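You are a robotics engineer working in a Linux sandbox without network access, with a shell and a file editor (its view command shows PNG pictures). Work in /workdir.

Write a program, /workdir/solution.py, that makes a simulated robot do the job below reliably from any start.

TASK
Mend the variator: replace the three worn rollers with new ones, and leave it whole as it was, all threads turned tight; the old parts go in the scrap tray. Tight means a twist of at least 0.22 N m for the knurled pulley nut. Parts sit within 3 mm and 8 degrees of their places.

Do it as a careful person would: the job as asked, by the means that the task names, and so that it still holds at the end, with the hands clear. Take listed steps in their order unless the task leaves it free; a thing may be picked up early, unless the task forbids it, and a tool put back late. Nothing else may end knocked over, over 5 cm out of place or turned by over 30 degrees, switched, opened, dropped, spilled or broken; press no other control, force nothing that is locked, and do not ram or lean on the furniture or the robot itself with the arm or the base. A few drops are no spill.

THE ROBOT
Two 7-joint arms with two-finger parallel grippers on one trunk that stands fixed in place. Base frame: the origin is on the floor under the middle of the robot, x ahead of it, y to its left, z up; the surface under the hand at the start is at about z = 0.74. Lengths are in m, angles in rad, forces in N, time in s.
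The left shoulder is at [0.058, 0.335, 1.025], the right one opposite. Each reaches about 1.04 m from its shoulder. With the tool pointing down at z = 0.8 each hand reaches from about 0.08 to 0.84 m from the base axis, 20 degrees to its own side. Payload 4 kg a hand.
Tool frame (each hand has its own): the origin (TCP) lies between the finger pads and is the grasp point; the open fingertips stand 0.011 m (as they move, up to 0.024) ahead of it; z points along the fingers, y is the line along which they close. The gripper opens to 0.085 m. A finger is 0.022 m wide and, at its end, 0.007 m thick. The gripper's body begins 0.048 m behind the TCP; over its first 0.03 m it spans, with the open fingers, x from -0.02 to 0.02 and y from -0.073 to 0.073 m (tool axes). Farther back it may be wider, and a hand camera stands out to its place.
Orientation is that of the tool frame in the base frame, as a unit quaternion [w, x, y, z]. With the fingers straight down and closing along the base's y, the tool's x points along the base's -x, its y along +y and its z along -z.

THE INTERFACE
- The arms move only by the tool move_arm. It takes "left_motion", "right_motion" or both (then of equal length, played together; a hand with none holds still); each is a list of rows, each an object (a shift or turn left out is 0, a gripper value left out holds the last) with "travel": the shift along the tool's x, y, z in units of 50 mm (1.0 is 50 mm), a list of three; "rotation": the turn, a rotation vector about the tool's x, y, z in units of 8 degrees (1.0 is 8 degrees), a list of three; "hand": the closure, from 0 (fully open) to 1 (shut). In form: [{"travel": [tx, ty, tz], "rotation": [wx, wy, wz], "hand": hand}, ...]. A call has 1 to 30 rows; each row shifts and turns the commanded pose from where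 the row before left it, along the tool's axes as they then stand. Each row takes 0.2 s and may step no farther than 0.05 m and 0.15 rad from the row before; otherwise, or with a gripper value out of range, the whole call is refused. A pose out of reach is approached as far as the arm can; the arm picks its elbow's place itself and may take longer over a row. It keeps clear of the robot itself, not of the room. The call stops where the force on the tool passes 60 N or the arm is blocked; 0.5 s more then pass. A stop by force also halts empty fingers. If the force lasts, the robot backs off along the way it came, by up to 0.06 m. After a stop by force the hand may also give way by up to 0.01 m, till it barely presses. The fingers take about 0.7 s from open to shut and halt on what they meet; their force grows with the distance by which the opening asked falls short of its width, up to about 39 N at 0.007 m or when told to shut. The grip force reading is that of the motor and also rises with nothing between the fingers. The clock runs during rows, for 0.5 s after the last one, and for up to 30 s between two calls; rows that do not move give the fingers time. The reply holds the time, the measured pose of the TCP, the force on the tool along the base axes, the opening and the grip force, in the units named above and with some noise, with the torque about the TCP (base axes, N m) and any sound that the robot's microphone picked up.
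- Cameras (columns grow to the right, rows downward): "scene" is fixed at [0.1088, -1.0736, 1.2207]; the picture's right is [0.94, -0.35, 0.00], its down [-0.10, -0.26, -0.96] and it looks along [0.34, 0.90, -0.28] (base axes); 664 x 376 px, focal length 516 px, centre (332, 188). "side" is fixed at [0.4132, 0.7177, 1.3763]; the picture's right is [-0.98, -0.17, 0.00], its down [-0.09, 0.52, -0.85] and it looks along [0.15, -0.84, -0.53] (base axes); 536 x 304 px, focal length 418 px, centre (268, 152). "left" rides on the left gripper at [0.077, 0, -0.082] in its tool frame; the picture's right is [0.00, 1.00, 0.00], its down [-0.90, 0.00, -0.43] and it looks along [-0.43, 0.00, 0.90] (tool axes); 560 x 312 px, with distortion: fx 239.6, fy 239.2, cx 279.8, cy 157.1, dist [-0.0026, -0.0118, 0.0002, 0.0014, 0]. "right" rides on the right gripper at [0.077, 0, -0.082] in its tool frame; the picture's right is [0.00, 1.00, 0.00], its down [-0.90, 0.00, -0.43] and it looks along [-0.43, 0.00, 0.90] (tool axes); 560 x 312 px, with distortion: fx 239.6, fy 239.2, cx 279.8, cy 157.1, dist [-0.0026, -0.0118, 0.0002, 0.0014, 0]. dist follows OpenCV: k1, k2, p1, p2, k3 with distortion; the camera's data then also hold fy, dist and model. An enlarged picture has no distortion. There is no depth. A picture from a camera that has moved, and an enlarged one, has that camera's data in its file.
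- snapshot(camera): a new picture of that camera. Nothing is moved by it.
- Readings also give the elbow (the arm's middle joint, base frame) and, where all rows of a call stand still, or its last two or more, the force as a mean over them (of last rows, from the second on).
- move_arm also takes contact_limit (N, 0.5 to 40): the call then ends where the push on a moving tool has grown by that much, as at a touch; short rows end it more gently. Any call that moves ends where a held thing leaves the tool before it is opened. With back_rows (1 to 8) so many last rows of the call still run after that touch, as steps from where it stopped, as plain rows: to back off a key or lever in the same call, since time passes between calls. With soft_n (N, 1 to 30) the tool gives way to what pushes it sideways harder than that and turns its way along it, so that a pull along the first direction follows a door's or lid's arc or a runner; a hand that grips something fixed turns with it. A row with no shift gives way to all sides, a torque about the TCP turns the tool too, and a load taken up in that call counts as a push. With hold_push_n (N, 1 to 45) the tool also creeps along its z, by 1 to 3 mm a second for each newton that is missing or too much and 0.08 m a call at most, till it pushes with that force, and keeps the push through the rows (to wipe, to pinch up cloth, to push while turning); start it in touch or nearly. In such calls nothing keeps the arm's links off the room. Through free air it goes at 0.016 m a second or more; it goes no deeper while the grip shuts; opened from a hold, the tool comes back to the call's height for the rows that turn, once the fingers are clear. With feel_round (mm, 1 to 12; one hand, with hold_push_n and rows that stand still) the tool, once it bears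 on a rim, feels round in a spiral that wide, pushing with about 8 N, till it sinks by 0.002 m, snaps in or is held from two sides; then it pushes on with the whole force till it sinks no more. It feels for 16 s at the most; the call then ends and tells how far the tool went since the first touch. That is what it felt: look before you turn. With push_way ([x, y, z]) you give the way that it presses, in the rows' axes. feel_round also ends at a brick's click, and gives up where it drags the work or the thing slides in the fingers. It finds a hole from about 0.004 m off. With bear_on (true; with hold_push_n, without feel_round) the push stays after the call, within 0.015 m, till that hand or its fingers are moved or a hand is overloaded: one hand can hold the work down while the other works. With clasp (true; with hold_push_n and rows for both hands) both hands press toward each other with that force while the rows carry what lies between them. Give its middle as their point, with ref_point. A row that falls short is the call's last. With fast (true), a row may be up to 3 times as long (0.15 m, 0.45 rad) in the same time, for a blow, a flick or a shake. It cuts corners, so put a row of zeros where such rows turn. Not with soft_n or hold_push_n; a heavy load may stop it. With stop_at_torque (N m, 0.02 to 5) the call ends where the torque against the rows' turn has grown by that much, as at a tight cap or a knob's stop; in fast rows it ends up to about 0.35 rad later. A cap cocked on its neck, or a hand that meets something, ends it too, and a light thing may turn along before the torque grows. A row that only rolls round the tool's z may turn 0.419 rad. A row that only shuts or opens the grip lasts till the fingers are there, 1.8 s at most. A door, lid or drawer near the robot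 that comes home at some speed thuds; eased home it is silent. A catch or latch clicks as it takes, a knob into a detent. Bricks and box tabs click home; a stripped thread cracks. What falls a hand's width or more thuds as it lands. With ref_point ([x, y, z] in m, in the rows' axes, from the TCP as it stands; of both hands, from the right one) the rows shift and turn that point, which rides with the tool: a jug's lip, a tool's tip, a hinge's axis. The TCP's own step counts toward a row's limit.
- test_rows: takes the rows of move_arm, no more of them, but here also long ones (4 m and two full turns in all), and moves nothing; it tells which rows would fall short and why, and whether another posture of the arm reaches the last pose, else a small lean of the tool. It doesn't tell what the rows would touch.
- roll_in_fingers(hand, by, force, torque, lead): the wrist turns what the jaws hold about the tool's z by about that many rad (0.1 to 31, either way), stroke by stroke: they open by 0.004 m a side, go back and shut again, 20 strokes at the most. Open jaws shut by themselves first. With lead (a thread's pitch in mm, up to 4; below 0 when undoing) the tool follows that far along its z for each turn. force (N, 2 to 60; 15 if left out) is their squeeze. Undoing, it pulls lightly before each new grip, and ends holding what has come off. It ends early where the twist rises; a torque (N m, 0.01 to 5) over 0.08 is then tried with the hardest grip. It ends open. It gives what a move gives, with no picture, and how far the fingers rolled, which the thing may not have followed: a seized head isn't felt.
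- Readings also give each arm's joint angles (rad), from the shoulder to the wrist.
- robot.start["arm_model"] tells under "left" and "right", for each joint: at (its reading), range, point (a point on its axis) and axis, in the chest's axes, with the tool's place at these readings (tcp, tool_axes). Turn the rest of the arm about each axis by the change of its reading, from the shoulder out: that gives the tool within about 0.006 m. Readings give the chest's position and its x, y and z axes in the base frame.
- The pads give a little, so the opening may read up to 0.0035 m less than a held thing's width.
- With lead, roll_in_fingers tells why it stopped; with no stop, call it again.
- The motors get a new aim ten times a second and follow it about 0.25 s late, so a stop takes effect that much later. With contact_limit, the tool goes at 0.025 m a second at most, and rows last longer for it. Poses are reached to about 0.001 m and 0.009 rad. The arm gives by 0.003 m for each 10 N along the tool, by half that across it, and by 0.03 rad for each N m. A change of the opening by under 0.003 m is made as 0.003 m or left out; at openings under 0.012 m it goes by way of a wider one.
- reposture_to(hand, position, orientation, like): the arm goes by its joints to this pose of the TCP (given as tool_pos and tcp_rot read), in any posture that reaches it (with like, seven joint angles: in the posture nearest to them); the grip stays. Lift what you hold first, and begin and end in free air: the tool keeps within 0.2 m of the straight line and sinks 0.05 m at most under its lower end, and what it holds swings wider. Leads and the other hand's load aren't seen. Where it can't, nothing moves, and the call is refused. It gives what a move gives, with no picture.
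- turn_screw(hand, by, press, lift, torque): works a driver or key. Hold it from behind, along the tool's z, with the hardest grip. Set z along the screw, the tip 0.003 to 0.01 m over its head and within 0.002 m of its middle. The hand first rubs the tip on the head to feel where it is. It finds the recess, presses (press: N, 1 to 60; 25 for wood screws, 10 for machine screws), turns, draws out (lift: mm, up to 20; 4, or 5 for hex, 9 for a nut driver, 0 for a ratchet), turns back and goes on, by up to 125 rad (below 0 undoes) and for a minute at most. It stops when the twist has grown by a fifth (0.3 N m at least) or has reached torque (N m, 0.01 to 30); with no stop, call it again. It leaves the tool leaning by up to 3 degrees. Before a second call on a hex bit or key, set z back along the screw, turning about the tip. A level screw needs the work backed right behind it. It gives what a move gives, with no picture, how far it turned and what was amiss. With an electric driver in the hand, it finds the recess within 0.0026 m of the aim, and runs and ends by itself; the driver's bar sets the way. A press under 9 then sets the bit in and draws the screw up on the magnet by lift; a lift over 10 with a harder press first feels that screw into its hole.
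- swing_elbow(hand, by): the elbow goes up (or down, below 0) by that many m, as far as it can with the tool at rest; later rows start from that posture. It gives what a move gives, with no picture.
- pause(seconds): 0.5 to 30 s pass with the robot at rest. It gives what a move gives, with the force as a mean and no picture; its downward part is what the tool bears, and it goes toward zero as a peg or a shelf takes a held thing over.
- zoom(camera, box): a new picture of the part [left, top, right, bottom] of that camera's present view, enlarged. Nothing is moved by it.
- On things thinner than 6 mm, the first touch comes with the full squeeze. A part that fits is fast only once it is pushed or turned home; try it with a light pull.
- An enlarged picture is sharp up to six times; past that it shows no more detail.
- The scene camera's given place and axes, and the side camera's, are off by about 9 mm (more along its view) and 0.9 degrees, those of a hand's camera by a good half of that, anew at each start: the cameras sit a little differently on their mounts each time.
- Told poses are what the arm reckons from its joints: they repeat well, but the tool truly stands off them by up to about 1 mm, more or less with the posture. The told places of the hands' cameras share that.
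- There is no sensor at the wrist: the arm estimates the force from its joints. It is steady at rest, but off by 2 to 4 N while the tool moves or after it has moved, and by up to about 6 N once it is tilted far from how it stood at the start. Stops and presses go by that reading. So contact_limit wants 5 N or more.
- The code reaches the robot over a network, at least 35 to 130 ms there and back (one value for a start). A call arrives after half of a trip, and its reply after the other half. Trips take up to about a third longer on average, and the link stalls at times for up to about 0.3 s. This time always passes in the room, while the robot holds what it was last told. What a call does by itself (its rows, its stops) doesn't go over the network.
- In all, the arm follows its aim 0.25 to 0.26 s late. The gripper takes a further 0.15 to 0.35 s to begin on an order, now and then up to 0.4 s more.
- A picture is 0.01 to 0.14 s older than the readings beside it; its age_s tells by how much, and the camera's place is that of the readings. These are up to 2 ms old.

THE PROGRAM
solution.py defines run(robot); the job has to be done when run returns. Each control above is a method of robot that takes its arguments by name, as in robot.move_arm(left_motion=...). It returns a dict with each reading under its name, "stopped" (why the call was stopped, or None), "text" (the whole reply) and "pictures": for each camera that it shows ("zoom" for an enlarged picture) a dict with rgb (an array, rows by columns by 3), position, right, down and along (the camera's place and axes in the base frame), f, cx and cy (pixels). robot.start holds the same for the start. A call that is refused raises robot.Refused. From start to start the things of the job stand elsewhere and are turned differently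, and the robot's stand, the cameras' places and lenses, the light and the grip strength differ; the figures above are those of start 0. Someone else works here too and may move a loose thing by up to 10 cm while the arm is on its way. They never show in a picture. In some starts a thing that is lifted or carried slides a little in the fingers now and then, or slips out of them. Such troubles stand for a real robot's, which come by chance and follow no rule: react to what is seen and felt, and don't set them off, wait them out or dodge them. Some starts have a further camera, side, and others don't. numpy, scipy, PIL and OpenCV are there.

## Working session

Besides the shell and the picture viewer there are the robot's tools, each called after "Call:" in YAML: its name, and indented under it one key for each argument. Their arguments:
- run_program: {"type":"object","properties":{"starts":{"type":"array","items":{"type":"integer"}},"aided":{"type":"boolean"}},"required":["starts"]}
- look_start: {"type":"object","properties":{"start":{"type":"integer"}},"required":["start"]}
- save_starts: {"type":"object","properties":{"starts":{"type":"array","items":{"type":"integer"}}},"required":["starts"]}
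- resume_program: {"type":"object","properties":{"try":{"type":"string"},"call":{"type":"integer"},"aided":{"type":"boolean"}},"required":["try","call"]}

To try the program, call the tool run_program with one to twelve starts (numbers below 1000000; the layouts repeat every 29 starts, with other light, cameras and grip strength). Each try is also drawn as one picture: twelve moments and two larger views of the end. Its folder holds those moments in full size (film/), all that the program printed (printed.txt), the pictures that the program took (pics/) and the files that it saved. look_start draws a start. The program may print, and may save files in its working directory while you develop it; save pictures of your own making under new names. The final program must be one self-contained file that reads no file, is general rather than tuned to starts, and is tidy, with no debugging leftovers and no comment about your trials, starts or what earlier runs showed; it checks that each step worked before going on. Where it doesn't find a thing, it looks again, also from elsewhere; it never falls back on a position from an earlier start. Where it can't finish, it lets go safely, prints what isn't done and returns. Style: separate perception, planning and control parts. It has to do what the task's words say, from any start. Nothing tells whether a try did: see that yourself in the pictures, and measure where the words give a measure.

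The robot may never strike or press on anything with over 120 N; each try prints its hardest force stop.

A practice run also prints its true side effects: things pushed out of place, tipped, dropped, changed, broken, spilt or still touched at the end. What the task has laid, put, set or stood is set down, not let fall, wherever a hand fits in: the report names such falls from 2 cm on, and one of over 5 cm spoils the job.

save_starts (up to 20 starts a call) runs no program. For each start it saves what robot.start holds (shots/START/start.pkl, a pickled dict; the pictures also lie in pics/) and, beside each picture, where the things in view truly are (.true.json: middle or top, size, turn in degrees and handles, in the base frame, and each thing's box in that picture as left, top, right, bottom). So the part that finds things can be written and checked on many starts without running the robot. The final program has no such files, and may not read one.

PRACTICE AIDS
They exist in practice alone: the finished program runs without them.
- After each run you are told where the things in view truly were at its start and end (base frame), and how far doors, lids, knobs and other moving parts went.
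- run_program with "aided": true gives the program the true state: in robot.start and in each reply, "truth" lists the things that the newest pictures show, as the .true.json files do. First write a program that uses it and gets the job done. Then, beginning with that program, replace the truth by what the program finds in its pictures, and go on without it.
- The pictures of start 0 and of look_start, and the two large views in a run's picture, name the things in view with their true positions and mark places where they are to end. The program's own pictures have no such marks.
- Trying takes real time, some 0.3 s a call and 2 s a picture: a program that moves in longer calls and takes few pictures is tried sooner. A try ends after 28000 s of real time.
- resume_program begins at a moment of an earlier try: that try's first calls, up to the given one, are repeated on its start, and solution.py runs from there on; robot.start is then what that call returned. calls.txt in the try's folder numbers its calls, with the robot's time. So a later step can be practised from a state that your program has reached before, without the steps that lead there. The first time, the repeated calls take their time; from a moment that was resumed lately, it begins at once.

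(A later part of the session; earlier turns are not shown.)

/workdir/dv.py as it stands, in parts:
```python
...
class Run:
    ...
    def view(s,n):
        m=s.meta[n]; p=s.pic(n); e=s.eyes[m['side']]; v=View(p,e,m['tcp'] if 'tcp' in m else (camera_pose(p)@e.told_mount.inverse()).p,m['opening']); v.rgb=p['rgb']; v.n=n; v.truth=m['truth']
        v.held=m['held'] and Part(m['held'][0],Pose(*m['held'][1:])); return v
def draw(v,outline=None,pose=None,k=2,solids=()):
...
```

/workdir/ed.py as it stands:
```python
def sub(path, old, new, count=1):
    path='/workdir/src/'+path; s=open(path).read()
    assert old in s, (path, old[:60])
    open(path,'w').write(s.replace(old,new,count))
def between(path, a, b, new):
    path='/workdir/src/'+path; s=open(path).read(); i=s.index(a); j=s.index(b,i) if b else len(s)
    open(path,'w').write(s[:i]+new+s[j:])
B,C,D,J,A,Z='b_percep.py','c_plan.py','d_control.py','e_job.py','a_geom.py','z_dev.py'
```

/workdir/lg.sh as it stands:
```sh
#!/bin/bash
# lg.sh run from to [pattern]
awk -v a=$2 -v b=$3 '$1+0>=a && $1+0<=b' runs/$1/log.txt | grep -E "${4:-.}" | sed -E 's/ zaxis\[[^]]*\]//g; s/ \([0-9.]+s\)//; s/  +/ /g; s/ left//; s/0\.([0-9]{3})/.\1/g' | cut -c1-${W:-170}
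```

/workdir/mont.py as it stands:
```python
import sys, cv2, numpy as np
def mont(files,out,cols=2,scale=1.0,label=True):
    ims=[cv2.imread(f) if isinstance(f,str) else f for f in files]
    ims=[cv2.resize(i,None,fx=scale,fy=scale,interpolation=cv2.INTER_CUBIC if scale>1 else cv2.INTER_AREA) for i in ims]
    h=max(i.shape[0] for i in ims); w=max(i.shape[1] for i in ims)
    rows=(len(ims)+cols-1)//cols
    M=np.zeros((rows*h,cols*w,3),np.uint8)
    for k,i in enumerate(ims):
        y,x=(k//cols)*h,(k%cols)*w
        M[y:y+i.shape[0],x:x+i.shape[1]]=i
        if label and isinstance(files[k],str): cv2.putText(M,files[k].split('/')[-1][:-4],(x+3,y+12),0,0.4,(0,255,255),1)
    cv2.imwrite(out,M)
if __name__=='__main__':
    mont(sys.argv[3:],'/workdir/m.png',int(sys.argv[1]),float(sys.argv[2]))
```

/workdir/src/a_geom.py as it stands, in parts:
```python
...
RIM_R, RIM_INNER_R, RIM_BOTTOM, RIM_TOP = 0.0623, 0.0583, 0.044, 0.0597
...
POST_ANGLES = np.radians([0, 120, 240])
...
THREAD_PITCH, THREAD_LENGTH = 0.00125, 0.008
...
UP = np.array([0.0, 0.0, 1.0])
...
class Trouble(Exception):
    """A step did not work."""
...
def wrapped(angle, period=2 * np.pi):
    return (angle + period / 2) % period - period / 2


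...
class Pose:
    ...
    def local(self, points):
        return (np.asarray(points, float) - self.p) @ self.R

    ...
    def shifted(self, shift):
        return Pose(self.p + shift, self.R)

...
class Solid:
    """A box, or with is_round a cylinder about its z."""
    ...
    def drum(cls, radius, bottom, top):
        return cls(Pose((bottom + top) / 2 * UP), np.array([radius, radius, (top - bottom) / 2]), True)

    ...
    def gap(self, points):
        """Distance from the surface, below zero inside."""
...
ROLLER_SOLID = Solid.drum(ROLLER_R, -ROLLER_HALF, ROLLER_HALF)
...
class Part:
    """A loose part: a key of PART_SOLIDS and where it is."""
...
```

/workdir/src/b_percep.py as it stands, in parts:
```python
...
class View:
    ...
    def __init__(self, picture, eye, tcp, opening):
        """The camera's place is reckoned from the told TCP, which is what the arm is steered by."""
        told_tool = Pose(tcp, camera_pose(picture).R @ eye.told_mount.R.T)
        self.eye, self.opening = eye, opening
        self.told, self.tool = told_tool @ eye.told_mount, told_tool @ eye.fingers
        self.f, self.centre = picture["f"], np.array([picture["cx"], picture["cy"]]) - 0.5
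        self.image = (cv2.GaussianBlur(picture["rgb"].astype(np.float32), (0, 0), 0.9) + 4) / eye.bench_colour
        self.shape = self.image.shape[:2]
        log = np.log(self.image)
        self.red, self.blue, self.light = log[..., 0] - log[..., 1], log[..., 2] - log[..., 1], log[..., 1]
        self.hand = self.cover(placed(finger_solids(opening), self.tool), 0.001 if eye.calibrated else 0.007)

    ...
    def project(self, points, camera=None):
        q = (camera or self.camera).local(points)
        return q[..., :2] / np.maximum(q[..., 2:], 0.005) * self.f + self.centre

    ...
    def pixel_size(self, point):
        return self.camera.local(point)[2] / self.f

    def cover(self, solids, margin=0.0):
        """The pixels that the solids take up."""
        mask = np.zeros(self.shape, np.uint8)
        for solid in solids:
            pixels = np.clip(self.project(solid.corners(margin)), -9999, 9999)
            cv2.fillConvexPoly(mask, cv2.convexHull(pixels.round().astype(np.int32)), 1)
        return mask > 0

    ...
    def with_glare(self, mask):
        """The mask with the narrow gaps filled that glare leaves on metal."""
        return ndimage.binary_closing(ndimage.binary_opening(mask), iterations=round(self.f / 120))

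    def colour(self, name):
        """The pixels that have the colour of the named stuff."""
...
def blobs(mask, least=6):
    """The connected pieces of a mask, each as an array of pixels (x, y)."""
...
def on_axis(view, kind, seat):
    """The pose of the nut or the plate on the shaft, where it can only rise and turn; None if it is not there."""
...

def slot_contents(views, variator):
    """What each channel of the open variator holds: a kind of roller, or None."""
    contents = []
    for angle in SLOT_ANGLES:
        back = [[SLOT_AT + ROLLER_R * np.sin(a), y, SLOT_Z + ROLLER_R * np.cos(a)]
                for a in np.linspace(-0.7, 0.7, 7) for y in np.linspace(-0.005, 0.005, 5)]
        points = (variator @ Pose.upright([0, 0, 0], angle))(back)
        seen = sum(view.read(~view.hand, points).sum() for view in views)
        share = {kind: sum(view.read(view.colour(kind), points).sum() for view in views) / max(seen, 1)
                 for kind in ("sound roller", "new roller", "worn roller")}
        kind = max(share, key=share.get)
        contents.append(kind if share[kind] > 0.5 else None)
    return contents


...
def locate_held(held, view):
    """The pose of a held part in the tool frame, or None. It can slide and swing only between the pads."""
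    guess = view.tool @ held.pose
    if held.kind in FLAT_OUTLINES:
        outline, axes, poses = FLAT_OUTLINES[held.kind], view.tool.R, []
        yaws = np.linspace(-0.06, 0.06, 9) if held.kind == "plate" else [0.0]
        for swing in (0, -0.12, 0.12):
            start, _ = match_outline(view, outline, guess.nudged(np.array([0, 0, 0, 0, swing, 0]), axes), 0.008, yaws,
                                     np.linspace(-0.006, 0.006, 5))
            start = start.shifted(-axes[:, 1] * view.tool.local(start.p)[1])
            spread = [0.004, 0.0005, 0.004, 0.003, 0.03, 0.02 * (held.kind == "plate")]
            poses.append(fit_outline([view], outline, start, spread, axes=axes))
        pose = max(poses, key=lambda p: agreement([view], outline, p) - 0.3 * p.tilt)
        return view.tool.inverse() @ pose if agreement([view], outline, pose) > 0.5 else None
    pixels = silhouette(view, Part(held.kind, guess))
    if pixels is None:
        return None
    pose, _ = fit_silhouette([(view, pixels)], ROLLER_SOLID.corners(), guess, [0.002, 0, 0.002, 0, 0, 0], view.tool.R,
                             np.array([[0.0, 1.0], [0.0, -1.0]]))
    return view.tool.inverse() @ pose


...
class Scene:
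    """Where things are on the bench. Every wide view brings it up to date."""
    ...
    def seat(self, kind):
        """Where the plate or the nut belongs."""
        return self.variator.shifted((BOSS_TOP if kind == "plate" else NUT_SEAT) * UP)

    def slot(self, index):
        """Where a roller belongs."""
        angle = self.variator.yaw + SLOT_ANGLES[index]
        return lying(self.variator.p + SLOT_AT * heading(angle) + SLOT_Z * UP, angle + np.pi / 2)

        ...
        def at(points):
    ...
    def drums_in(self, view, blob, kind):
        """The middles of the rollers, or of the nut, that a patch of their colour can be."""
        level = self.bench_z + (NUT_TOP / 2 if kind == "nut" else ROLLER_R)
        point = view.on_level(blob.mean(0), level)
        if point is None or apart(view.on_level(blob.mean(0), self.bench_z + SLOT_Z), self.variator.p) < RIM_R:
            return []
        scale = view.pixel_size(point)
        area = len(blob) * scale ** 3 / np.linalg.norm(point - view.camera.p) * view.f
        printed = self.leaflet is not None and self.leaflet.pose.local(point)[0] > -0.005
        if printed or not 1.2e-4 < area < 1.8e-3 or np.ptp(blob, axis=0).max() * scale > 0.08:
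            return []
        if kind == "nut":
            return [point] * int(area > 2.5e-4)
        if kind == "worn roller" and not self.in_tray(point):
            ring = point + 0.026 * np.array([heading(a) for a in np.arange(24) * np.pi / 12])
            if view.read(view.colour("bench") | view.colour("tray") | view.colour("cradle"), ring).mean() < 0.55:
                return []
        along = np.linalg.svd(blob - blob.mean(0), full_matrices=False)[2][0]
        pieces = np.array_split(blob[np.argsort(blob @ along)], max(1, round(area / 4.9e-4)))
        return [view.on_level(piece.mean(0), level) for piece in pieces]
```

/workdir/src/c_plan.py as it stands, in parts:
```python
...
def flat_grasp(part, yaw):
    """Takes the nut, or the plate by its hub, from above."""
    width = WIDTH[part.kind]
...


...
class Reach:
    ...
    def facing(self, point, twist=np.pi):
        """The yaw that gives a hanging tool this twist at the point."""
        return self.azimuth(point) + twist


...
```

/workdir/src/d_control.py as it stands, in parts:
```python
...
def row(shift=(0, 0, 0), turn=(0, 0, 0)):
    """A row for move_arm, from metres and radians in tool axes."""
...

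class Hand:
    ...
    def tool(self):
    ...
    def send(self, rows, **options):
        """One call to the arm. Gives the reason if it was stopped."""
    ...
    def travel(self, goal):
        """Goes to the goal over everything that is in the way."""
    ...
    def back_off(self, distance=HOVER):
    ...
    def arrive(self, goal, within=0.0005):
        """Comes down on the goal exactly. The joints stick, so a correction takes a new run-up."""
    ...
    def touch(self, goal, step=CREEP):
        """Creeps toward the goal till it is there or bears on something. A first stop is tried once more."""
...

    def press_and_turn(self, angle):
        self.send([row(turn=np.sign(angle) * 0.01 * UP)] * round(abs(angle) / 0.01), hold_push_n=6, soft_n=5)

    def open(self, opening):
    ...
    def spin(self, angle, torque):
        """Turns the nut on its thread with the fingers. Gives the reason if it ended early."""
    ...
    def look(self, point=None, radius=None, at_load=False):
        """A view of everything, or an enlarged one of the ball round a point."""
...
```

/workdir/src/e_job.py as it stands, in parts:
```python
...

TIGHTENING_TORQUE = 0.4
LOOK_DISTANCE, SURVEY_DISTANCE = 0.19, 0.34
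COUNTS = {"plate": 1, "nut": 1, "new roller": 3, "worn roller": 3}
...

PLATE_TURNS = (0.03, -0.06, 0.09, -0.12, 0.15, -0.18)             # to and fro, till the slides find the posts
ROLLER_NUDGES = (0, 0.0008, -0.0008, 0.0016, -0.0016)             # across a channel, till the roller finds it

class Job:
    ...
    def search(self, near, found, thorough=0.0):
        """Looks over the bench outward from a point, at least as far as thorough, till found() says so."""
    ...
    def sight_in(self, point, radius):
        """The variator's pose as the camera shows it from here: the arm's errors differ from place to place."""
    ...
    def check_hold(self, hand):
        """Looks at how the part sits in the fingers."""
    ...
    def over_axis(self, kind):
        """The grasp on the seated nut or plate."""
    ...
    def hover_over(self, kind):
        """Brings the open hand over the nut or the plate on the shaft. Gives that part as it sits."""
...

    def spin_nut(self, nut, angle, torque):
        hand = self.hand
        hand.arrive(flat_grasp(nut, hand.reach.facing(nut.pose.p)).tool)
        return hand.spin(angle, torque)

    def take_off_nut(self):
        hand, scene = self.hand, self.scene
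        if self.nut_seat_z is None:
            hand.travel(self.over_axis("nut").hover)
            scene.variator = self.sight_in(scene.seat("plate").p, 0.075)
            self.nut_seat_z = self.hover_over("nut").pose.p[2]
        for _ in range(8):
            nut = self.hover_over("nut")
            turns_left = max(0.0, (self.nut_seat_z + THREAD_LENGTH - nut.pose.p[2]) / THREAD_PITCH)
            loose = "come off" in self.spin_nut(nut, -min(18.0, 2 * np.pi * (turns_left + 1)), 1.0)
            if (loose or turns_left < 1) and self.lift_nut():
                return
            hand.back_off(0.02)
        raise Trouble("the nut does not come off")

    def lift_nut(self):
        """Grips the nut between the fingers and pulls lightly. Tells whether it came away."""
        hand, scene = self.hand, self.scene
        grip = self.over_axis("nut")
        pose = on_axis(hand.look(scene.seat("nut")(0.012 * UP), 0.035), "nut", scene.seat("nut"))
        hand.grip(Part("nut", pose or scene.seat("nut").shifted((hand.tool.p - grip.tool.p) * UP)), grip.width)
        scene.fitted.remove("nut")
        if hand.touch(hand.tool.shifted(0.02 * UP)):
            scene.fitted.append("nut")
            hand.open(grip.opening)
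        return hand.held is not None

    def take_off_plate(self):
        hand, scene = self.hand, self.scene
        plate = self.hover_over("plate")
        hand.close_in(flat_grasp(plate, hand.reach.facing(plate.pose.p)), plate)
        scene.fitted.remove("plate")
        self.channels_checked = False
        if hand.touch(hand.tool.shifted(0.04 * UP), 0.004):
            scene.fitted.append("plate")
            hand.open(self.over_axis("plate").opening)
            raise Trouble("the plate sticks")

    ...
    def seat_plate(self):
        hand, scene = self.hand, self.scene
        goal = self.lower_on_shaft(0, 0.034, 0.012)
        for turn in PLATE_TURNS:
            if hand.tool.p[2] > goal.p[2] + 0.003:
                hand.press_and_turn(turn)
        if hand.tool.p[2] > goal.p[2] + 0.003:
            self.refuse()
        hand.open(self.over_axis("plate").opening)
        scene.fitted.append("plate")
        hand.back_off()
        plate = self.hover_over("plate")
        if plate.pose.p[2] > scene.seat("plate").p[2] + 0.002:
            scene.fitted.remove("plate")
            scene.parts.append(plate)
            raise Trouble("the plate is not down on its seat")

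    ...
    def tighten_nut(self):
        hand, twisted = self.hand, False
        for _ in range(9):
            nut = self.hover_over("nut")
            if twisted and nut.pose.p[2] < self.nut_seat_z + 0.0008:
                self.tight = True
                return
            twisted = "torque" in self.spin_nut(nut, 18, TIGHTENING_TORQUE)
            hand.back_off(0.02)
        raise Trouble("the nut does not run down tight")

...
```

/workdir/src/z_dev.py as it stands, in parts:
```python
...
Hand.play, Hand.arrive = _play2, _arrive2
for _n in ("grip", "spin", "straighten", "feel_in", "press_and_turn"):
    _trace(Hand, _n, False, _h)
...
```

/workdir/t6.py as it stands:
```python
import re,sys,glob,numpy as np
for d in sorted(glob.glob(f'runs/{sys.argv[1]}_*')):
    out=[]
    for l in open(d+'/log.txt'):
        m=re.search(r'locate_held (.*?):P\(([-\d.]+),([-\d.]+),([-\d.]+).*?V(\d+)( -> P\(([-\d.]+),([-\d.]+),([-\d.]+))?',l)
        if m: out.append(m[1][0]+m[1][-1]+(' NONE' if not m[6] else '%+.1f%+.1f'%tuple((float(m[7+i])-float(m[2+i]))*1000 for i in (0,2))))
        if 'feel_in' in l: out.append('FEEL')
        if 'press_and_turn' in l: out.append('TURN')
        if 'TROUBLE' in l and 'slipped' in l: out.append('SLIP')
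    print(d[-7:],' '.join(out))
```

View /workdir/m.png

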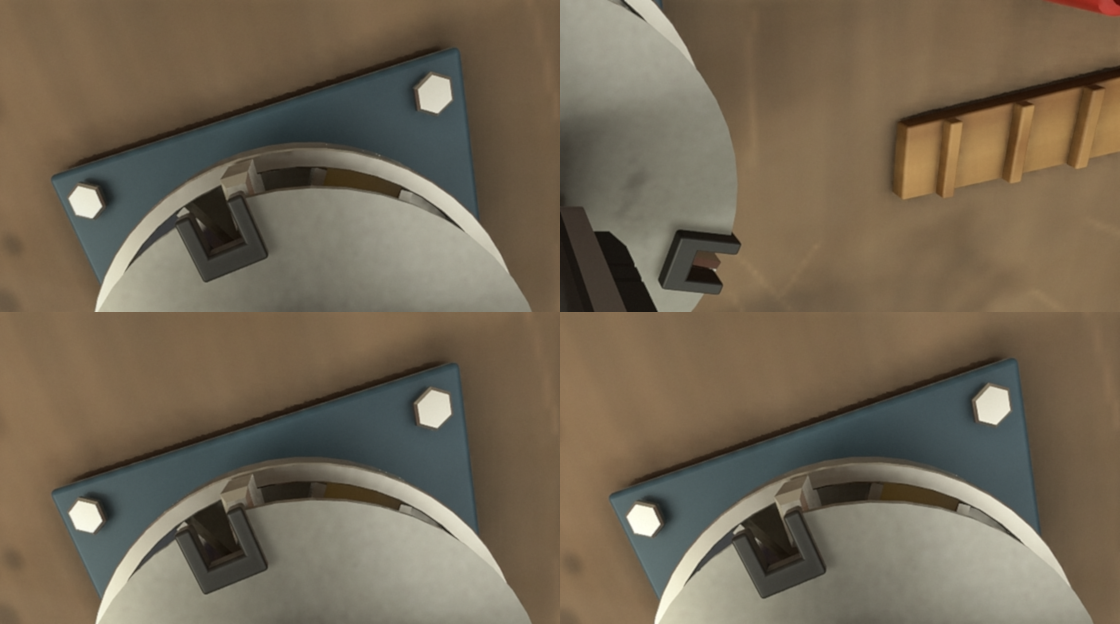

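```bash
cd /workdir; cat > p1.py <<'E'
from ed import *
sub(B,'''        printed = self.leaflet is not None and self.leaflet.pose.local(point)[0] > -0.005
''','''        printed = self.leaflet is not None and self.leaflet.gap([point])[0] < 0
''')
sub(B,'''        yaws = np.linspace(-0.06, 0.06, 9) if held.kind == "plate" else [0.0]
''','''        yaws = np.linspace(-0.24, 0.24, 25) if held.kind == "plate" else [0.0]
''')
sub(B,'''        """The mask with the narrow gaps filled that glare leaves on metal."""
        return ndimage.binary_closing(ndimage.binary_opening(mask), iterations=round(self.f / 120))
''','''        """The mask together with the glare that borders on it or cuts through it."""
        mask = ndimage.binary_closing(ndimage.binary_opening(mask), iterations=round(self.f / 120))
        return ndimage.binary_propagation(mask, mask=ndimage.binary_dilation(self.glare, iterations=2) | mask)
''')
sub(B,'''        self.shape = self.image.shape[:2]
''','''        self.shape, self.glare = self.image.shape[:2], picture["rgb"][..., 1] > 225
''')
sub(D,'''    def press_and_turn(self, angle):
''','''    def pull(self):
        """Pulls lightly and steadily on the held part. Tells whether it gives."""
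        before = self.tool
        self.send([row()] * 8, hold_push_n=6, push_way=[0, 0, -1])
        return before.local(self.tool.p)[2] < -0.004

    def press_and_turn(self, angle):
''')
between(J,'    def spin_nut(','    def take_off_plate(','''    def take_off_nut(self):
        hand, scene = self.hand, self.scene
        if self.nut_seat_z is None:
            hand.travel(self.over_axis("nut").hover)
            scene.variator = self.sight_in(scene.seat("plate").p, 0.075)
            self.nut_seat_z = self.hover_over("nut").pose.p[2]
        for _ in range(8):
            nut = self.hover_over("nut")
            turns_left = (self.nut_seat_z + THREAD_LENGTH - nut.pose.p[2]) / THREAD_PITCH
            hand.arrive(flat_grasp(nut, hand.reach.facing(nut.pose.p)).tool)
            if turns_left < 1 and self.lift_nut():
                return
            if "come off" in hand.spin(-18, LOOSENING_TORQUE if turns_left > 4 else RUNNING_TORQUE) and self.lift_nut():
                return
            hand.back_off(0.02)
        raise Trouble("the nut does not come off")

    def lift_nut(self):
        """Grips the nut between the fingers and pulls lightly. Tells whether it came away."""
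        hand, scene = self.hand, self.scene
        grip = self.over_axis("nut")
        pose = on_axis(hand.look(scene.seat("nut")(0.012 * UP), 0.035), "nut", scene.seat("nut"))
        hand.grip(Part("nut", pose or scene.seat("nut").shifted((hand.tool.p - grip.tool.p) * UP)), grip.width)
        scene.fitted.remove("nut")
        if not hand.pull() or hand.touch(hand.tool.shifted(0.01 * UP), 0.004):
            scene.fitted.append("nut")
            hand.open(grip.opening)
        return hand.held is not None

''')
sub(J,'''            twisted = "torque" in self.spin_nut(nut, 18, TIGHTENING_TORQUE)
''','''            hand.arrive(flat_grasp(nut, hand.reach.facing(nut.pose.p)).tool)
            twisted = "torque" in hand.spin(18, TIGHTENING_TORQUE)
''')
sub(J,'TIGHTENING_TORQUE = 0.4\n','LOOSENING_TORQUE, RUNNING_TORQUE, TIGHTENING_TORQUE = 1.0, 0.2, 0.4\n')
sub(J,'''PLATE_TURNS = (0.03, -0.06, 0.09, -0.12, 0.15, -0.18)             # to and fro, till the slides find the posts
''','''PLATE_SWEEPS = (0.02, 0.03, 0.05, 0.07, 0.09)                     # past the posts, till the slides find them
''')
sub(J,'''        for turn in PLATE_TURNS:
            if hand.tool.p[2] > goal.p[2] + 0.003:
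                hand.press_and_turn(turn)
''','''        for sweep in PLATE_SWEEPS:
            if hand.tool.p[2] > goal.p[2] + 0.003:
                self.check_hold(hand)
                askew = wrapped((hand.tool @ hand.held.pose).yaw - scene.variator.yaw, POST_ANGLES[1])
                hand.press_and_turn(askew + np.copysign(sweep, askew))
''')
sub(Z,'"feel_in", "press_and_turn")','"feel_in", "press_and_turn", "pull")')
E
python3 p1.py; grep -n "spin_nut" src/*.py; for d in runs/01[67]_start*; do grep -h -B12 "slipped out" $d/log.txt | grep -E " grip |slipped|locate_held" | cut -c1-150 | sed "s|^|${d:5} |"; done; python3 t6.py 017 | cut -c1-220
```

```text
016_start38  316.1 #56    grip left nut:P(0.6100,0.0603,0.8390|y0.1) 0.0336 at P(0.6103,0.0610,0.8667|y62.9 zaxis[-0.001 -0.01  -1.   ]) tw4.55/4.69 o0.0312 F[0.3
016_start38  323.8 #59     !! TROUBLE travel the nut slipped out of the fingers
016_start57  340.7 #54    grip left nut:P(0.7106,0.1112,0.8385|y0.4) 0.0336 at P(0.7117,0.1106,0.8659|y-21.0 zaxis[ 0.001 -0.004 -1.   ]) tw3.10/3.11 o0.0324 F[-1
016_start57  346.9 #57     !! TROUBLE travel the nut slipped out of the fingers
016_start57  600.5 #215   grip left plate:P(0.5326,0.2250,0.7393|y3.8) 0.0314 at P(0.5326,0.2250,0.7677|y-15.9 zaxis[ 0.003 -0.006 -1.   ]) tw2.64/3.08 o0.0296 F[
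016_start57  605.5 #218    !! TROUBLE travel the plate slipped out of the fingers
017_start38  303.8 #60    grip left nut:P(0.6098,0.0604,0.8443|y-0.1) 0.0336 at P(0.6097,0.0603,0.8703|y153.4 zaxis[ 0.004  0.001 -1.   ]) tw5.97/0.00 o0.0312 F[0
017_start38  312.0 #63     !! TROUBLE travel the nut slipped out of the fingers
017_start38  518.8 #192    grip left new roller:P(0.6843,-0.0268,0.7517|y104.6 zaxis[-0.253  0.968  0.   ]) 0.0230 at P(0.6834,-0.0235,0.7721|y-75.2 zaxis[ 0.031 
017_start38  525.3 #195    !! TROUBLE travel the new roller slipped out of the fingers
start30 nt+1.6+3.1 pe-0.4-0.4 wr+1.1+1.0 wr+0.6+0.7 wr+0.4+0.4 nr-0.5-0.2 nr-0.2-0.2 nr-0.3+0.0 nr-0.2-0.2 pe-0.1-0.2 TURN TURN TURN TURN TURN TURN pe+0.2-0.9 pe+0.0-0.9 nt-0.1-0.4
start31 nt-0.1+0.2 pe+0.4-0.8 wr-0.1+0.0 wr-2.1-1.7 wr+0.1+0.4 nr+0.1+0.0 nr-0.3-0.2 nr-0.4-0.3 pe+0.2-0.1 TURN TURN TURN TURN TURN nt+0.3-0.8
start38 SLIP pe+0.1+0.0 wr+1.2+1.1 wr+0.6+0.6 wr+0.5+0.6 nr-0.3-0.3 nr+0.1+0.1 SLIP nr-0.3-0.2 pe+0.1-0.5
start46 nt-1.6+1.5 pe+0.4-0.3 wr+0.2+0.3 wr-0.5-0.3 wr+0.6+0.6 nr-0.1+0.0 nr-0.1-0.1 nr-0.2-0.1 pe-0.1-0.8 nt-1.3+0.5 FEEL
start51 nt+0.0+0.1 pe+0.5-0.1 wr-0.1+0.1 wr-0.1+0.0 wr+0.2+0.2 nr+0.0-0.2 nr+1.1+0.9 nr-0.2-0.1 nr-0.1-0.1 pe-0.1-0.5 nt+0.4-1.1
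start54 nt-1.8+1.6 pe-0.2-0.2 wr-0.3-0.2 wr-0.3-0.2 wr+1.0+1.0 nr-0.3-0.1 nr+0.0+0.1 nr-0.3-0.1 pe+0.4-0.6 nt-0.6+0.1
start56 nt-0.5+1.0 pe+0.1+0.2 wr+0.1+0.2 wr-0.4-0.2 wr+0.2+0.2 nr-0.5-0.5 nr-0.3-0.2 nr-0.5-0.2 nr-0.2-0.2 pe+0.1-0.7 nt+0.0-1.0
start57 nt-2.2+1.7 pe+0.2-0.1 wr+0.8+0.9 wr-0.2-0.1 wr+0.5+0.6 nr-0.2-0.1 nr-0.5-0.3 nr-0.2-0.3 pe+0.3-0.8 nt+0.2-0.8
start58 nt-3.0+2.6 pe+0.0-0.2 wr-0.1+0.1 wr-0.4-0.2 wr+0.9+0.9 nr+0.0+0.0 nr-0.1+0.0 nr-0.3+0.0 pe-0.2-0.6 nt+0.5-1.6
start61 nt+0.7-0.3 pe-0.2-0.6 wr-0.1+0.0 wr-0.3-0.2 wr-2.4-1.9 nr-0.1-0.2 nr-0.2-0.1 nr-0.3-0.2 pe+0.3-0.5 nt-2.0+1.1 FEEL
start62 nt-0.2+0.5 pe+0.2-0.2 wr-0.4-0.3 wr-0.4-0.4 wr+0.1+0.2 nr+0.1+0.0 nr-0.5-0.4 nr+0.1-0.1 pe+0.0-0.9
start63 nt-1.7+1.8 pe+0.2-0.3 wr-0.5-0.3 wr-0.1+0.1 wr+0.5+0.3 nr+0.7+0.6 nr-0.2+0.1 nr-0.4-0.2 pe+0.0-0.6 TURN TURN TURN TURN TURN nt+0.3+0.0 FEEL
```

```bash
cd /workdir; python3 - <<'E'
import re,glob
rows=[]
for f in glob.glob('runs/01[4-7]_start*/log.txt'):
    for l in open(f):
        m=re.search(r'grip \w+ plate:P\([^|]*\|y([-\d.]+).*at P\([^|]*\|y([-\d.]+).* o([\d.]+)',l)
        if m: rows.append((round((float(m[2])-float(m[1]))%30,1),round((float(m[2])-float(m[1]))%120,1),float(m[3])))
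for r in sorted(rows): print(r,end=' ')
E
for s in 31 63; do W=150 ./lg.sh 017_start$s 540 700 "locate_held plate|press_and|grip plate|touch.*\.8[34]" ; done
```

```text
(0.0, 90.0, 0.0307) (0.0, 90.0, 0.0308) (0.0, 90.0, 0.0308) (3.7, 93.7, 0.03) (3.7, 93.7, 0.03) (3.9, 93.9, 0.03) (4.0, 94.0, 0.0296) (4.1, 94.1, 0.03) (4.1, 94.1, 0.0301) (5.6, 95.6, 0.0296) (5.8, 95.8, 0.0296) (5.9, 95.9, 0.0296) (6.6, 96.6, 0.0295) (7.5, 97.5, 0.0296) (7.7, 97.7, 0.0295) (8.0, 98.0, 0.0294) (8.1, 98.1, 0.0295) (8.5, 98.5, 0.0296) (9.4, 99.4, 0.0296) (9.4, 99.4, 0.0296) (9.8, 99.8, 0.0295) (10.0, 100.0, 0.03) (10.3, 100.3, 0.0296) (10.3, 100.3, 0.0296) (10.6, 100.6, 0.03) (12.6, 102.6, 0.0295) (13.4, 103.4, 0.0304) (13.7, 103.7, 0.0308) (13.9, 103.9, 0.0304) (14.0, 104.0, 0.0307) (14.0, 104.0, 0.0308) (14.1, 104.1, 0.0308) (14.4, 104.4, 0.0307) (14.9, 104.9, 0.0307) (16.2, 106.2, 0.0307) (17.0, 107.0, 0.0308) (17.9, 107.9, 0.0312) (19.1, 109.1, 0.0312) (24.0, 84.0, 0.0316) (24.3, 84.3, 0.0316) (25.9, 25.9, 0.0296) (25.9, 25.9, 0.03) (26.8, 86.8, 0.0312) (29.1, 89.1, 0.0308) (29.5, 119.5, 0.032)  587.9 #220 locate_held plate:P(.0007,.0003,.0289|y-30.9) V220 -> P(.0009,.0000,.0288|y-27.2) TRUE err_mm [-0.6 -0.6 1.5] yaw -98.0 tilt 0
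 598.1 #225 touch P(.6094,.1101,.8411|y-27.0) -> True err_mm [ 0.5 -0.5 -11. ] F[0.1, 2.6, -1.1]
 599.3 #226 press_and_turn .0300 at P(.6102,.1102,.8520|y-28.7) tw3.04/3.03 o.0296 F[-0.5, 1.9, 4.1]
 601.1 #227 press_and_turn -.0600 at P(.6101,.1103,.8519|y-25.4) tw3.09/3.08 o.0296 F[-0.4, 1.7, 3.5]
 603.5 #228 press_and_turn .0900 at P(.6097,.1104,.8519|y-30.5) tw3.01/3.00 o.0296 F[0.3, 1.9, 5.1]
 606.5 #229 press_and_turn -.1200 at P(.6097,.1101,.8470|y-23.5) tw3.12/3.12 o.0296 F[2.8, -0.9, -4.5]
 610.0 #230 press_and_turn .1500 at P(.6098,.1100,.8428|y-31.2) tw3.01/2.98 o.0308 F[1.2, -0.7, 2.7]
 559.7 #225 locate_held plate:P(.0003,.0007,.0277|y-30.0) V225 -> P(.0003,-.0000,.0271|y-26.4) TRUE err_mm [-1. -0.1 0.8] yaw -97.0 tilt 0
 569.6 #230 touch P(.6098,.1105,.8386|y-26.4) -> True err_mm [ 0.5 -0.1 -10.9] F[-1.0, 0.0, -1.2]
 570.8 #231 press_and_turn .0300 at P(.6103,.1104,.8495|y-28.1) tw2.99/3.03 o.0294 F[-1.8, -0.1, 5.8]
 572.6 #232 press_and_turn -.0600 at P(.6094,.1107,.8491|y-24.6) tw3.04/3.09 o.0294 F[1.0, -0.4, 1.5]
 575.0 #233 press_and_turn .0900 at P(.6099,.1103,.8494|y-29.5) tw2.97/3.01 o.0294 F[1.4, -0.7, 4.2]
 578.0 #234 press_and_turn -.1200 at P(.6092,.1105,.8457|y-23.0) tw3.08/3.14 o.0294 F[1.4, -1.6, -1.5]
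 581.5 #235 press_and_turn .1500 at P(.6099,.1103,.8410|y-30.5) tw2.96/3.00 o.0307 F[2.1, -2.1, 3.7]
```

```bash
cd /workdir; sed -i 's/np.linspace(-0.24, 0.24, 25)/np.linspace(-0.33, 0.33, 31)/' src/b_percep.py; cat > t7.py <<'E'
from dv import *
import re
ims=[]
for s in (30,31,38,46,51,54,56,57,58,61,62,63):
    d='017_start%d'%s; r=Run(d)
    l=[l for l in open(r.d+'/log.txt') if 'slot_contents' in l][0]
    n=int(re.search(r'V(\d+)',l)[1]); v=r.view(n); im=draw(v,k=1); 
    c=v.project(r.variator(0.06*UP)).round().astype(int); x=int(np.clip(c[0]-156,0,248))
    ims.append(im[:,x:x+312]); print(s,l[l.index('->'):].strip()[:90])
mont(ims,'m.png',4)
E
python3 t7.py
```

```text
30 -> [worn roller, sound roller, worn roller, sound roller, worn roller, sound roller]  (0.0
31 -> [worn roller, sound roller, worn roller, sound roller, worn roller, sound roller]  (0.0
38 -> [worn roller, sound roller, worn roller, sound roller, worn roller, sound roller]  (0.0
46 -> [worn roller, sound roller, worn roller, sound roller, worn roller, sound roller]  (0.0
51 -> [worn roller, sound roller, worn roller, sound roller, worn roller, sound roller]  (0.0
54 -> [worn roller, sound roller, worn roller, sound roller, worn roller, sound roller]  (0.0
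56 -> [worn roller, sound roller, worn roller, sound roller, worn roller, sound roller]  (0.0
57 -> [worn roller, sound roller, worn roller, sound roller, worn roller, sound roller]  (0.0
58 -> [worn roller, sound roller, worn roller, sound roller, worn roller, sound roller]  (0.0
61 -> [worn roller, sound roller, worn roller, sound roller, worn roller, sound roller]  (0.0
62 -> [worn roller, sound roller, worn roller, sound roller, worn roller, sound roller]  (0.0
63 -> [worn roller, sound roller, worn roller, sound roller, worn roller, sound roller]  (0.0
```

View /workdir/m.png

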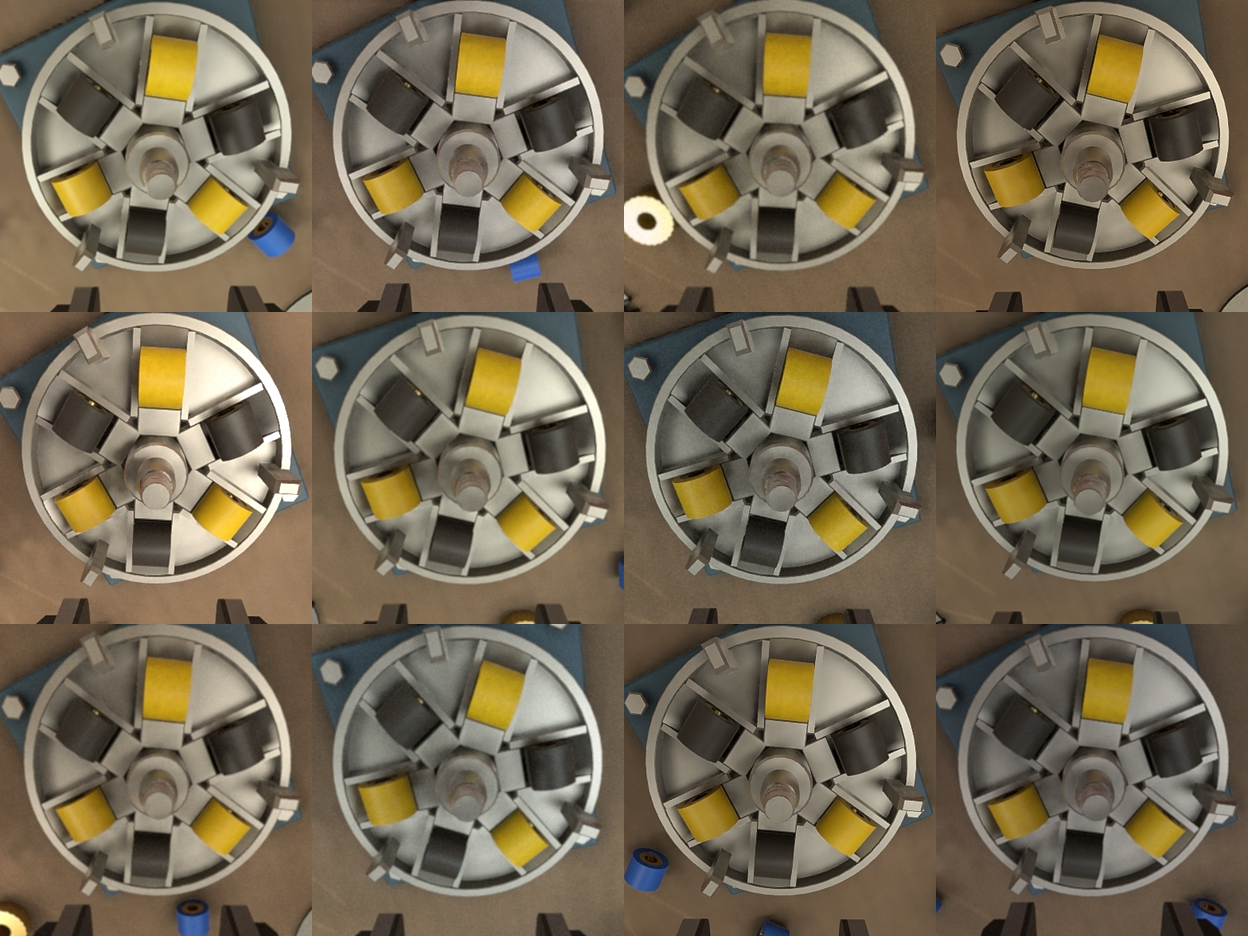

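```bash
cd /workdir; cat > t7.py <<'E'
from dv import *
import re
for s in (30,31,38,46,51,54,56,57,58,61,62,63):
    d='017_start%d'%s; r=Run(d); sc=Scene(); sc.variator=r.variator
    ls=[l for l in open(r.d+'/log.txt') if 'slot_contents' in l]
    out=[]
    for l,kind in ((ls[0],'worn roller'),(ls[-1],'new roller')):
      for n in map(int,re.findall(r'V(\d+)',l)):
        v=r.view(n); k=round(0.003/v.pixel_size(sc.slot(0).p)); disc=cv2.getStructuringElement(cv2.MORPH_ELLIPSE,(2*k+1,)*2)
        m=v.colour(kind); m=ndimage.binary_opening(ndimage.binary_fill_holes(m),disc); lab,_=ndimage.label(m)
        o=[]
        for i in (0,2,4):
            c=v.cover([ROLLER_SOLID.at(sc.slot(i))]); j=np.bincount(lab[c],minlength=2)[1:].argmax()+1; b=lab==j
            o.append(round((b&c).sum()/(b|c).sum(),2))
        rest=m&v.cover([Solid.drum(RIM_R,RIM_TOP,0.085).at(sc.variator)])&~v.cover([ROLLER_SOLID.at(sc.slot(i)) for i in range(6)],0.0015)
        rest=ndimage.binary_opening(rest,disc)
        out.append((o,round(max([len(b) for b in blobs(rest)]+[0])*v.pixel_size(sc.slot(0).p)**2*1e6)))
        if kind=='new roller':
            m=ndimage.binary_opening(v.colour('worn roller')&v.cover([Solid.drum(RIM_R,RIM_TOP,0.085).at(sc.variator)]),disc); out.append(round(max([len(b) for b in blobs(m)]+[0])*v.pixel_size(sc.slot(0).p)**2*1e6))
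    print(s,str(out).replace('np.float64',''))
E
python3 t7.py
```

```text
30 [([(0.88), (0.87), (0.79)], 68), ([(0.57), (0.5), (0.76)], 278), ([(0.93), (0.82), (0.78)], 0), 46, ([(0.83), (0.84), (0.9)], 0), 392]
31 [([(0.83), (0.89), (0.75)], 111), ([(0.47), (0.48), (0.7)], 440), ([(0.8), (0.85), (0.84)], 0), 442, ([(0.94), (0.82), (0.8)], 0), 60]
38 [([(0.87), (0.9), (0.78)], 91), ([(0.71), (0.48), (0.78)], 99), ([(0.82), (0.85), (0.94)], 0), 282, ([(0.92), (0.84), (0.8)], 0), 43]
46 [([(0.85), (0.68), (0.55)], 107), ([(0.46), (0.77), (0.71)], 437), ([(0.79), (0.83), (0.8)], 0), 251, ([(0.89), (0.8), (0.76)], 0), 57]
51 [([(0.8), (0.56), (0.31)], 33), ([(0.84), (0.81), (0.8)], 50), ([(0.82), (0.84), (0.92)], 0), 54, ([(0.92), (0.79), (0.82)], 0), 239]
54 [([(0.8), (0.88), (0.73)], 79), ([(0.5), (0.81), (0.79)], 212), ([(0.82), (0.89), (0.79)], 0), 98, ([(0.94), (0.77), (0.77)], 0), 51]
56 [([(0.85), (0.87), (0.55)], 72), ([(0.49), (0.75), (0.76)], 401), ([(0.82), (0.84), (0.88)], 0), 137, ([(0.91), (0.84), (0.77)], 0), 56]
57 [([(0.85), (0.93), (0.76)], 119), ([(0.44), (0.76), (0.73)], 398), ([(0.82), (0.8), (0.95)], 0), 676, ([(0.85), (0.85), (0.77)], 0), 54]
58 [([(0.82), (0.56), (0.45)], 57), ([(0.81), (0.45), (0.75)], 66), ([(0.87), (0.9), (0.85)], 0), 108, ([(0.88), (0.84), (0.76)], 0), 33]
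61 [([(0.87), (0.92), (0.75)], 104), ([(0.49), (0.81), (0.72)], 462), ([(0.82), (0.84), (0.87)], 0), 154, ([(0.84), (0.85), (0.78)], 0), 70]
62 [([(0.88), (0.88), (0.37)], 108), ([(0.84), (0.77), (0.79)], 80), ([(0.83), (0.87), (0.86)], 0), 734, ([(0.86), (0.83), (0.79)], 0), 66]
63 [([(0.82), (0.93), (0.78)], 131), ([(0.35), (0.69), (0.73)], 542), ([(0.83), (0.87), (0.85)], 0), 440, ([(0.95), (0.83), (0.79)], 0), 384]
```

```bash
cd /workdir; cat > t7.py <<'E'
from dv import *
import re
ims=[]
for s in (57,62,63,51,31,46):
    d='017_start%d'%s; r=Run(d); sc=Scene(); sc.variator=r.variator
    ls=[l for l in open(r.d+'/log.txt') if 'slot_contents' in l]
    row=[]
    for l,kind in ((ls[0],'worn roller'),(ls[-1],'new roller')):
      for n in map(int,re.findall(r'V(\d+)',l)):
        v=r.view(n); k=round(0.003/v.pixel_size(sc.slot(0).p)); disc=cv2.getStructuringElement(cv2.MORPH_ELLIPSE,(2*k+1,)*2)
        if kind=='worn roller':
            print(s,[np.percentile(v.light[v.cover([ROLLER_SOLID.at(sc.slot(i))],-0.002)],[10,50,90,98]).round(2) for i in (0,2,4)])
        m=ndimage.binary_opening(v.colour('worn roller'),disc); im=draw(v,k=1); cs,_=cv2.findContours(m.astype(np.uint8),cv2.RETR_LIST,1); cv2.drawContours(im,cs,-1,(0,0,255),1)
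        c=v.project(r.variator(0.06*UP)).round().astype(int); x=int(np.clip(c[0]-156,0,248)); row.append(im[:,x:x+312])
    ims+=row if s in (57,62,63) else []
mont(ims,'m.png',4)
E
python3 t7.py
```

```text
57 [array([-0.93, -0.71, -0.53, -0.49]), array([-1.47, -0.7 , -0.38, -0.32]), array([-1.13, -0.62, -0.26, -0.21])]
57 [array([-1.16, -0.73, -0.52, -0.48]), array([-0.87, -0.57, -0.3 , -0.26]), array([-0.77, -0.48, -0.37, -0.33])]
62 [array([-0.77, -0.6 , -0.42, -0.39]), array([-1.31, -0.58, -0.31, -0.22]), array([-0.97, -0.46, -0.11, -0.07])]
62 [array([-1.1 , -0.65, -0.43, -0.4 ]), array([-0.77, -0.49, -0.22, -0.18]), array([-0.66, -0.39, -0.29, -0.24])]
63 [array([-0.99, -0.81, -0.63, -0.6 ]), array([-1.6 , -0.82, -0.48, -0.42]), array([-1.31, -0.77, -0.44, -0.37])]
63 [array([-1.24, -0.78, -0.63, -0.59]), array([-1.03, -0.64, -0.35, -0.3 ]), array([-0.84, -0.6 , -0.45, -0.41])]
51 [array([-0.71, -0.56, -0.35, -0.29]), array([-1.25, -0.51, -0.18, -0.08]), array([-0.85, -0.38,  0.02,  0.08])]
51 [array([-0.99, -0.63, -0.38, -0.32]), array([-0.68, -0.45, -0.21, -0.15]), array([-0.63, -0.36, -0.21, -0.15])]
31 [array([-0.87, -0.66, -0.5 , -0.47]), array([-1.4 , -0.63, -0.37, -0.32]), array([-1.05, -0.61, -0.32, -0.28])]
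31 [array([-1.16, -0.65, -0.48, -0.45]), array([-0.88, -0.5 , -0.2 , -0.14]), array([-0.68, -0.48, -0.33, -0.26])]
46 [array([-0.82, -0.63, -0.46, -0.43]), array([-1.34, -0.57, -0.28, -0.23]), array([-1.1 , -0.59, -0.24, -0.19])]
46 [array([-1.2 , -0.72, -0.55, -0.5 ]), array([-0.9 , -0.56, -0.25, -0.19]), array([-0.74, -0.48, -0.35, -0.31])]
```

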